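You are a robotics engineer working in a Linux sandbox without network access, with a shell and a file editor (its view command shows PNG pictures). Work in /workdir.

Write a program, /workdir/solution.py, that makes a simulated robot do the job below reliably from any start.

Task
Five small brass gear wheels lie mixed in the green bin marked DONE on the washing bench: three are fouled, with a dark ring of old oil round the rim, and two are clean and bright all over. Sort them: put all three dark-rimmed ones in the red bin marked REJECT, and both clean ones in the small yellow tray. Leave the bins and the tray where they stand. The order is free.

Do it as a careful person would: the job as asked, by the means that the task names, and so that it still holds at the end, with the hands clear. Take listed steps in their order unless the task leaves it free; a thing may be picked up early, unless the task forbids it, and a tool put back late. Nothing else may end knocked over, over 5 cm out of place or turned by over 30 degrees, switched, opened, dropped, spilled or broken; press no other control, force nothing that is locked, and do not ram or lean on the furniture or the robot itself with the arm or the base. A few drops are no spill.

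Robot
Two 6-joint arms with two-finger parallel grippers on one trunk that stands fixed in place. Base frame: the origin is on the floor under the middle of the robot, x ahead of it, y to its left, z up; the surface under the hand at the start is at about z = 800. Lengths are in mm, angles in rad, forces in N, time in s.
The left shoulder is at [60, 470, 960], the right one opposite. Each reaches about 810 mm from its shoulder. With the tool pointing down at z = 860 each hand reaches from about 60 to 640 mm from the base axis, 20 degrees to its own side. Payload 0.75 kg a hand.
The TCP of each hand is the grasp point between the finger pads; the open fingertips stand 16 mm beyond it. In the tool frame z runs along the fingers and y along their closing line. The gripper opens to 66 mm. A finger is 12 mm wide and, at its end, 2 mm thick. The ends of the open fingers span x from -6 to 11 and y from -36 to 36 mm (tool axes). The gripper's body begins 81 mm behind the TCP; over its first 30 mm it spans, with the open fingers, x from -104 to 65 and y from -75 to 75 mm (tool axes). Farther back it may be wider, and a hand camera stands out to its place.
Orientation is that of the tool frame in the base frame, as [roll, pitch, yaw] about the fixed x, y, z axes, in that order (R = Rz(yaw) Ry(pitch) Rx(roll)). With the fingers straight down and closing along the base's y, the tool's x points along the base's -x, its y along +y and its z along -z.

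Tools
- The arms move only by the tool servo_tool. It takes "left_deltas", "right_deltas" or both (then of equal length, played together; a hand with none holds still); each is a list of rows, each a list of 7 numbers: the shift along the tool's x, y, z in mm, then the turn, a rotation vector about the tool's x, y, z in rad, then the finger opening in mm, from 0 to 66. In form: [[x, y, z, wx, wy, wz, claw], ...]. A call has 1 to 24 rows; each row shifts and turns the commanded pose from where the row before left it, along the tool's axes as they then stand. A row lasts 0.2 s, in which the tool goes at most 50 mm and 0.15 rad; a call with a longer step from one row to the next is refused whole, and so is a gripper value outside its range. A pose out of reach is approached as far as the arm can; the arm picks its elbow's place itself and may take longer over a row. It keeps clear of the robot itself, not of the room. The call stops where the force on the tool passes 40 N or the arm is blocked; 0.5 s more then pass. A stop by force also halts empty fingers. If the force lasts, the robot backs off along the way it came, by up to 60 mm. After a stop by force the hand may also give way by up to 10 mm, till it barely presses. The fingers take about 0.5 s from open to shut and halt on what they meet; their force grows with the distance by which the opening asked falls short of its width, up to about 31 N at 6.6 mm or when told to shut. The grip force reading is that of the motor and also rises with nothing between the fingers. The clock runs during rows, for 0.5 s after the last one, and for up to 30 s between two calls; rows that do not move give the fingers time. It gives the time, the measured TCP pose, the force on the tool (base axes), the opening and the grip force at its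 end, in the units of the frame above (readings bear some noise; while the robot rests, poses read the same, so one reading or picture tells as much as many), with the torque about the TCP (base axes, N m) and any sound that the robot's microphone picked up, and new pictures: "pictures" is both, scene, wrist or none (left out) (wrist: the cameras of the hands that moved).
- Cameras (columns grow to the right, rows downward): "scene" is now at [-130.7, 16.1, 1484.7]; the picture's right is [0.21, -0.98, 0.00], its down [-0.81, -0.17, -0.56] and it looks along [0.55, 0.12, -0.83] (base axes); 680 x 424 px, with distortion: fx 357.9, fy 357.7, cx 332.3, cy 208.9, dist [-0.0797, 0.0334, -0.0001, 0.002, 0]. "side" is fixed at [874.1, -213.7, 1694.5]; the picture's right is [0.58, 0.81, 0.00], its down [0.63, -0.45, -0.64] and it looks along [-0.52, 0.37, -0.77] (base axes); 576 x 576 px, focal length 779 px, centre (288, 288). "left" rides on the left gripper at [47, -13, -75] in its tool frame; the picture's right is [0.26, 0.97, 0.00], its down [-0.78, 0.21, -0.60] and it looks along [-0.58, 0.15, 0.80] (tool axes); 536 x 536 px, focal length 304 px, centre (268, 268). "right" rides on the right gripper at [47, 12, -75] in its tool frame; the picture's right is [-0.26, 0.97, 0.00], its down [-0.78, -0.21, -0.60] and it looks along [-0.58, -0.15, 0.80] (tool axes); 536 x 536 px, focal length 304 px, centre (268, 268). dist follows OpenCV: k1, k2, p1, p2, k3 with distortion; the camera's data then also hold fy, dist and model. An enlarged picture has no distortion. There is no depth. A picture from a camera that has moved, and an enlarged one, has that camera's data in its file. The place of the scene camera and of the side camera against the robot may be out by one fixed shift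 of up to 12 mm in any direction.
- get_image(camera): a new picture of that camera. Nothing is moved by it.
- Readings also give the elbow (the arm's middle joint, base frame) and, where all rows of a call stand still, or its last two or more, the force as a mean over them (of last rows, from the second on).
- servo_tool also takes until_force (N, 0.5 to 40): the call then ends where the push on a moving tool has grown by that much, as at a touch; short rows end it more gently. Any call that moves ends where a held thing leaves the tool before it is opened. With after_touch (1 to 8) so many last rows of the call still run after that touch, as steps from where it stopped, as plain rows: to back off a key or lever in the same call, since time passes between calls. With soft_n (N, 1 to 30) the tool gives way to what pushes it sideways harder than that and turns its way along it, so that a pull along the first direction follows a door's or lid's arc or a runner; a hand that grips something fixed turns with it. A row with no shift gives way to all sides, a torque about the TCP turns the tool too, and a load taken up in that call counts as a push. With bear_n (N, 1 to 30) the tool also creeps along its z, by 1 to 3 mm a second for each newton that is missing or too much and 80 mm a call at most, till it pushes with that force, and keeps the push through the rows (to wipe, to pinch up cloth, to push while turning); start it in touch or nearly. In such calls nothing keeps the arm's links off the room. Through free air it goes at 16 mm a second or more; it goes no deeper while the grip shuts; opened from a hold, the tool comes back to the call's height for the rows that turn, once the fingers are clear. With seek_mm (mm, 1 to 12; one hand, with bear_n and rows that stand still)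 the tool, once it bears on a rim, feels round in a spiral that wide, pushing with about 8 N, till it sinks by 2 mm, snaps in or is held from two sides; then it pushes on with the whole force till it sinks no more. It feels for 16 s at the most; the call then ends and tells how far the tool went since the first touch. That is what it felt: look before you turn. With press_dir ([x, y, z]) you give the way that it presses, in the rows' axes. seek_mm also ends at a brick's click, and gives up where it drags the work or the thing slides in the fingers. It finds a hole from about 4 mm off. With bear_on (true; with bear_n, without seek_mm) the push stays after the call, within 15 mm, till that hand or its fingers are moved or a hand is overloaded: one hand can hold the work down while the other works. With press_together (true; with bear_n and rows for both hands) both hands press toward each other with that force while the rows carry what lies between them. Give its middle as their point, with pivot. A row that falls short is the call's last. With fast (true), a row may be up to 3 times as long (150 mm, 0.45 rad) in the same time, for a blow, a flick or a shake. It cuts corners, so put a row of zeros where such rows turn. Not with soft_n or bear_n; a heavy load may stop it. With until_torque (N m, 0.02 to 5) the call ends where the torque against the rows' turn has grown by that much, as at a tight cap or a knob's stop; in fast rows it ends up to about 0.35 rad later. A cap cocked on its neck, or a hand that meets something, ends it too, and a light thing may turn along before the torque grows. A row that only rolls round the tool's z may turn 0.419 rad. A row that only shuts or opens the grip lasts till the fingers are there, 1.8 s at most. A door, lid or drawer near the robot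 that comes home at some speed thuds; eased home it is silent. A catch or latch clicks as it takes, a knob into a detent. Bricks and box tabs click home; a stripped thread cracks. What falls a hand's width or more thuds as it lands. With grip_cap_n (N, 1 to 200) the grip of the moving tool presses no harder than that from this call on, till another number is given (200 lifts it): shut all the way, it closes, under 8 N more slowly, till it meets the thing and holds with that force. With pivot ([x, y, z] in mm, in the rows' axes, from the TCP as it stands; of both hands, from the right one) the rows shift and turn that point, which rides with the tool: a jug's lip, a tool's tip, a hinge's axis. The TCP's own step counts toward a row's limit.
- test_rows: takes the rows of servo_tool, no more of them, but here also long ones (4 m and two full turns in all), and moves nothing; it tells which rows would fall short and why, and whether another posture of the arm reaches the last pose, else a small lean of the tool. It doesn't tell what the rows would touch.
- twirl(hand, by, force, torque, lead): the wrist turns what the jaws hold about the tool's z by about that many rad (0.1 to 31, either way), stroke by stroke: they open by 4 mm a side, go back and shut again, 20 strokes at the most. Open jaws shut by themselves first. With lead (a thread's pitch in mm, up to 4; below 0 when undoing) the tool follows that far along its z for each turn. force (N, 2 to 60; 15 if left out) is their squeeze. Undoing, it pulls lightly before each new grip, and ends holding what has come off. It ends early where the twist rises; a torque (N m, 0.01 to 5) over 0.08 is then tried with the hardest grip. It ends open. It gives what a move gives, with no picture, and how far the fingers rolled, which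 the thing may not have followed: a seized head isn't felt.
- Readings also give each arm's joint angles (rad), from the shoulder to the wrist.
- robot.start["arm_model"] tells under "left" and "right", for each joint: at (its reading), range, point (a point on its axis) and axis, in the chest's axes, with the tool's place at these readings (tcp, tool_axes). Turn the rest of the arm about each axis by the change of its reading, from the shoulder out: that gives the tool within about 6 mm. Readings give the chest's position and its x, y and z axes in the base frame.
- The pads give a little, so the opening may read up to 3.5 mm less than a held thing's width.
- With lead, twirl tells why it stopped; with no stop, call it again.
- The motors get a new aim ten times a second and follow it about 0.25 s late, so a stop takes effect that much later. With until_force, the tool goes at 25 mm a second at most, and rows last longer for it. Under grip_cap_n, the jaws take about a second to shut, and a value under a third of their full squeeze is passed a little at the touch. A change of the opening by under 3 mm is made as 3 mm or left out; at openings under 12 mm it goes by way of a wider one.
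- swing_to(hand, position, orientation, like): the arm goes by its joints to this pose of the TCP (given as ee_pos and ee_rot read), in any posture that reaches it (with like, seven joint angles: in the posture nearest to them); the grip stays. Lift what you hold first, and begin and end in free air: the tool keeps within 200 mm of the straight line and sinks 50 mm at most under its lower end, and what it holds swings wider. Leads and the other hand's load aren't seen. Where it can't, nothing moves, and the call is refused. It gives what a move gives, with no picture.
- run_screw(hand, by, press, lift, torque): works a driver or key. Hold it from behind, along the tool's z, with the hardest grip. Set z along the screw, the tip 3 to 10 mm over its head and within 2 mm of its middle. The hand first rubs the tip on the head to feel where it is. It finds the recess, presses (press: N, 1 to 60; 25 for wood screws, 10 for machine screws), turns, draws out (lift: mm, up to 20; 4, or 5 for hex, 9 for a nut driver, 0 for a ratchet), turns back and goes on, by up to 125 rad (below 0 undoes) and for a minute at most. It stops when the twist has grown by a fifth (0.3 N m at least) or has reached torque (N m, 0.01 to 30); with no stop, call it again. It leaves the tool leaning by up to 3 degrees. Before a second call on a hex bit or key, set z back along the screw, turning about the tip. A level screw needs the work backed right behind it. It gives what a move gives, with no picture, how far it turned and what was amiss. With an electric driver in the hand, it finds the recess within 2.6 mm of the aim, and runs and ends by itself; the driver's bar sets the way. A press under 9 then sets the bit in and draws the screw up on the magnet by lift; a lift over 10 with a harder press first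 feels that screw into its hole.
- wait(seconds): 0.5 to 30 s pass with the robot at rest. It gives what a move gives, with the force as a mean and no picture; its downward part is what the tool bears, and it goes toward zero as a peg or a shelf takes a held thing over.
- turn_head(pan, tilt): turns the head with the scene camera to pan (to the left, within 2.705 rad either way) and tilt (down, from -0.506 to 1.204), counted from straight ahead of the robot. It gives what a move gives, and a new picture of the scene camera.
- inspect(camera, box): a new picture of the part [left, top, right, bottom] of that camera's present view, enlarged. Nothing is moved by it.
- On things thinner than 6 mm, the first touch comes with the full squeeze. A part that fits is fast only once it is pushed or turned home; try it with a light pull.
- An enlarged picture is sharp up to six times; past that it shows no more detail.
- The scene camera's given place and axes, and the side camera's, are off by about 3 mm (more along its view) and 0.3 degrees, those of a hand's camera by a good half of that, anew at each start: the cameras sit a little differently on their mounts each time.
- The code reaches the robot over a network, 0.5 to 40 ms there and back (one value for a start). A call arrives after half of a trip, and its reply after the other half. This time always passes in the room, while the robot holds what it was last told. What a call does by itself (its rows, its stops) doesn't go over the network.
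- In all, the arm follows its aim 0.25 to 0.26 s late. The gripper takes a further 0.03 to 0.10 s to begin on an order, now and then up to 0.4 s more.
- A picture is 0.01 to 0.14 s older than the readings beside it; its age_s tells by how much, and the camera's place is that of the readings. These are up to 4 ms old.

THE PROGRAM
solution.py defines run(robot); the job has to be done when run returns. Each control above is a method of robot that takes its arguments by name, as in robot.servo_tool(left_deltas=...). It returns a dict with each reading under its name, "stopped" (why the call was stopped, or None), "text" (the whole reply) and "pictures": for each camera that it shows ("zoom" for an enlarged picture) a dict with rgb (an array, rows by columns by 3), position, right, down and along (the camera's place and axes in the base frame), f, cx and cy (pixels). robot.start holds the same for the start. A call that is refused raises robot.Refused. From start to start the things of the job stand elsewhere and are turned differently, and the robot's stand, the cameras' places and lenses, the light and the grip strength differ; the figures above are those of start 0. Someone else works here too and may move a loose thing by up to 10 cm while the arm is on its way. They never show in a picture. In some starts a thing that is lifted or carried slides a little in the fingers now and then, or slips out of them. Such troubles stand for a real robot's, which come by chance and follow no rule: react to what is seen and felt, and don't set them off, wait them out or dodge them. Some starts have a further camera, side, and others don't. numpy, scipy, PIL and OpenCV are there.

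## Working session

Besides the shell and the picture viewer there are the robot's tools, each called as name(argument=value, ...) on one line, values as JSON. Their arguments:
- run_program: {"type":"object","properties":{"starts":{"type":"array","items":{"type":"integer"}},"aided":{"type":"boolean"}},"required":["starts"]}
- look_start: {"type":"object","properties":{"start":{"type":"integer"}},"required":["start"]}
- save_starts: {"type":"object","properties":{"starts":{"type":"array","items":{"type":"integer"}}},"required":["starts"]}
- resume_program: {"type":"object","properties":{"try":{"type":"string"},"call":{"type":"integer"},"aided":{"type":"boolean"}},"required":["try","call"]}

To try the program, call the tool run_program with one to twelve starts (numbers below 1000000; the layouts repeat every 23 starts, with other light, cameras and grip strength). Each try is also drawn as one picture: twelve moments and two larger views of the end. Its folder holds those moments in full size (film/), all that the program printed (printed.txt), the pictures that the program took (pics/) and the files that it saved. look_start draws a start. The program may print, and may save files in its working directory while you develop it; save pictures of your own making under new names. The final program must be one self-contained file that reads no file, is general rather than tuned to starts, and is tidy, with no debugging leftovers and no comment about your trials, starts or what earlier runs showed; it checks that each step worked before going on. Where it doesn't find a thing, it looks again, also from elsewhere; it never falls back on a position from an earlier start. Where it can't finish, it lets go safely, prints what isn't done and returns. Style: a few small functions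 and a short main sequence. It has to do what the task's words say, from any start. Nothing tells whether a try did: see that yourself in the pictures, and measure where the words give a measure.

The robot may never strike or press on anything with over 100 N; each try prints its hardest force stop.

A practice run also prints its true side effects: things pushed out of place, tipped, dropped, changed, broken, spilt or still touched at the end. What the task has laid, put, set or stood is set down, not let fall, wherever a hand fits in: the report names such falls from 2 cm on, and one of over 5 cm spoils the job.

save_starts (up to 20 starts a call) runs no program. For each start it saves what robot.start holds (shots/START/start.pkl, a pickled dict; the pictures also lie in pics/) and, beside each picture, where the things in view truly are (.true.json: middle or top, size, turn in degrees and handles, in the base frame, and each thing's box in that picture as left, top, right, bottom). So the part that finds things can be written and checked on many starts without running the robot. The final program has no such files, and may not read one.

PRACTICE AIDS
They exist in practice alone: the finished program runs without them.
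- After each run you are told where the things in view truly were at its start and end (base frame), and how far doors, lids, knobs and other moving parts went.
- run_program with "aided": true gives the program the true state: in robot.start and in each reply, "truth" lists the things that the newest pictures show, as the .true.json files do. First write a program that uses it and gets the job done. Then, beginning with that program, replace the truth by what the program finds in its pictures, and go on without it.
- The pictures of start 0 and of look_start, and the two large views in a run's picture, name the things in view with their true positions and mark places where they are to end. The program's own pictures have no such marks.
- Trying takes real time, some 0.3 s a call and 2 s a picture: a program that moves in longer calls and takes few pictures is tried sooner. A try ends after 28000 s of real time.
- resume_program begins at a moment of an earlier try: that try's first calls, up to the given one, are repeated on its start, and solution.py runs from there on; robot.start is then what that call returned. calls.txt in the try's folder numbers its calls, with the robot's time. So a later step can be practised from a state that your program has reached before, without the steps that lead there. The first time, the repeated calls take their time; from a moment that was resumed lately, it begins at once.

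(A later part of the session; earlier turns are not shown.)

View /workdir/pics/ends.png

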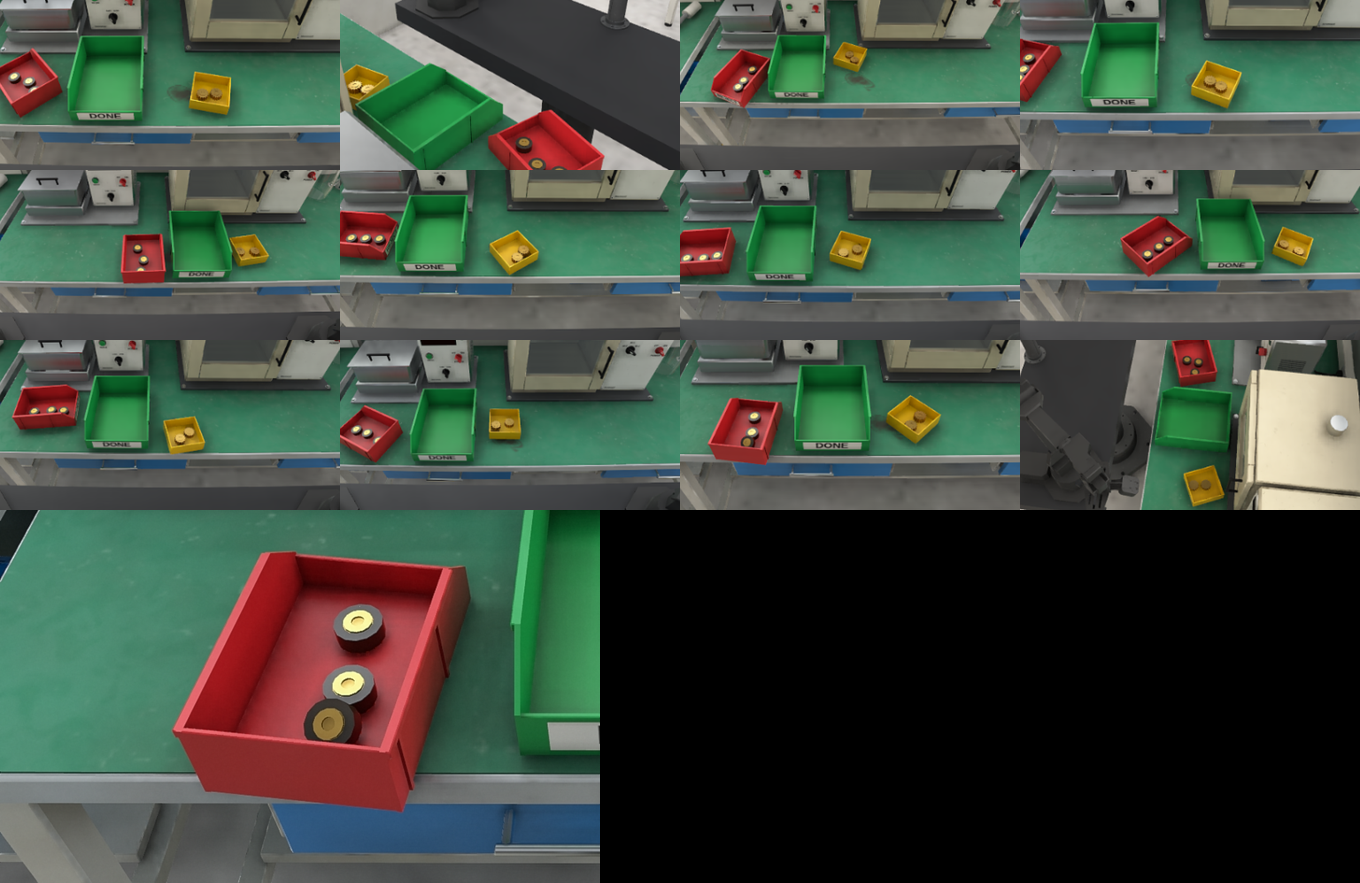

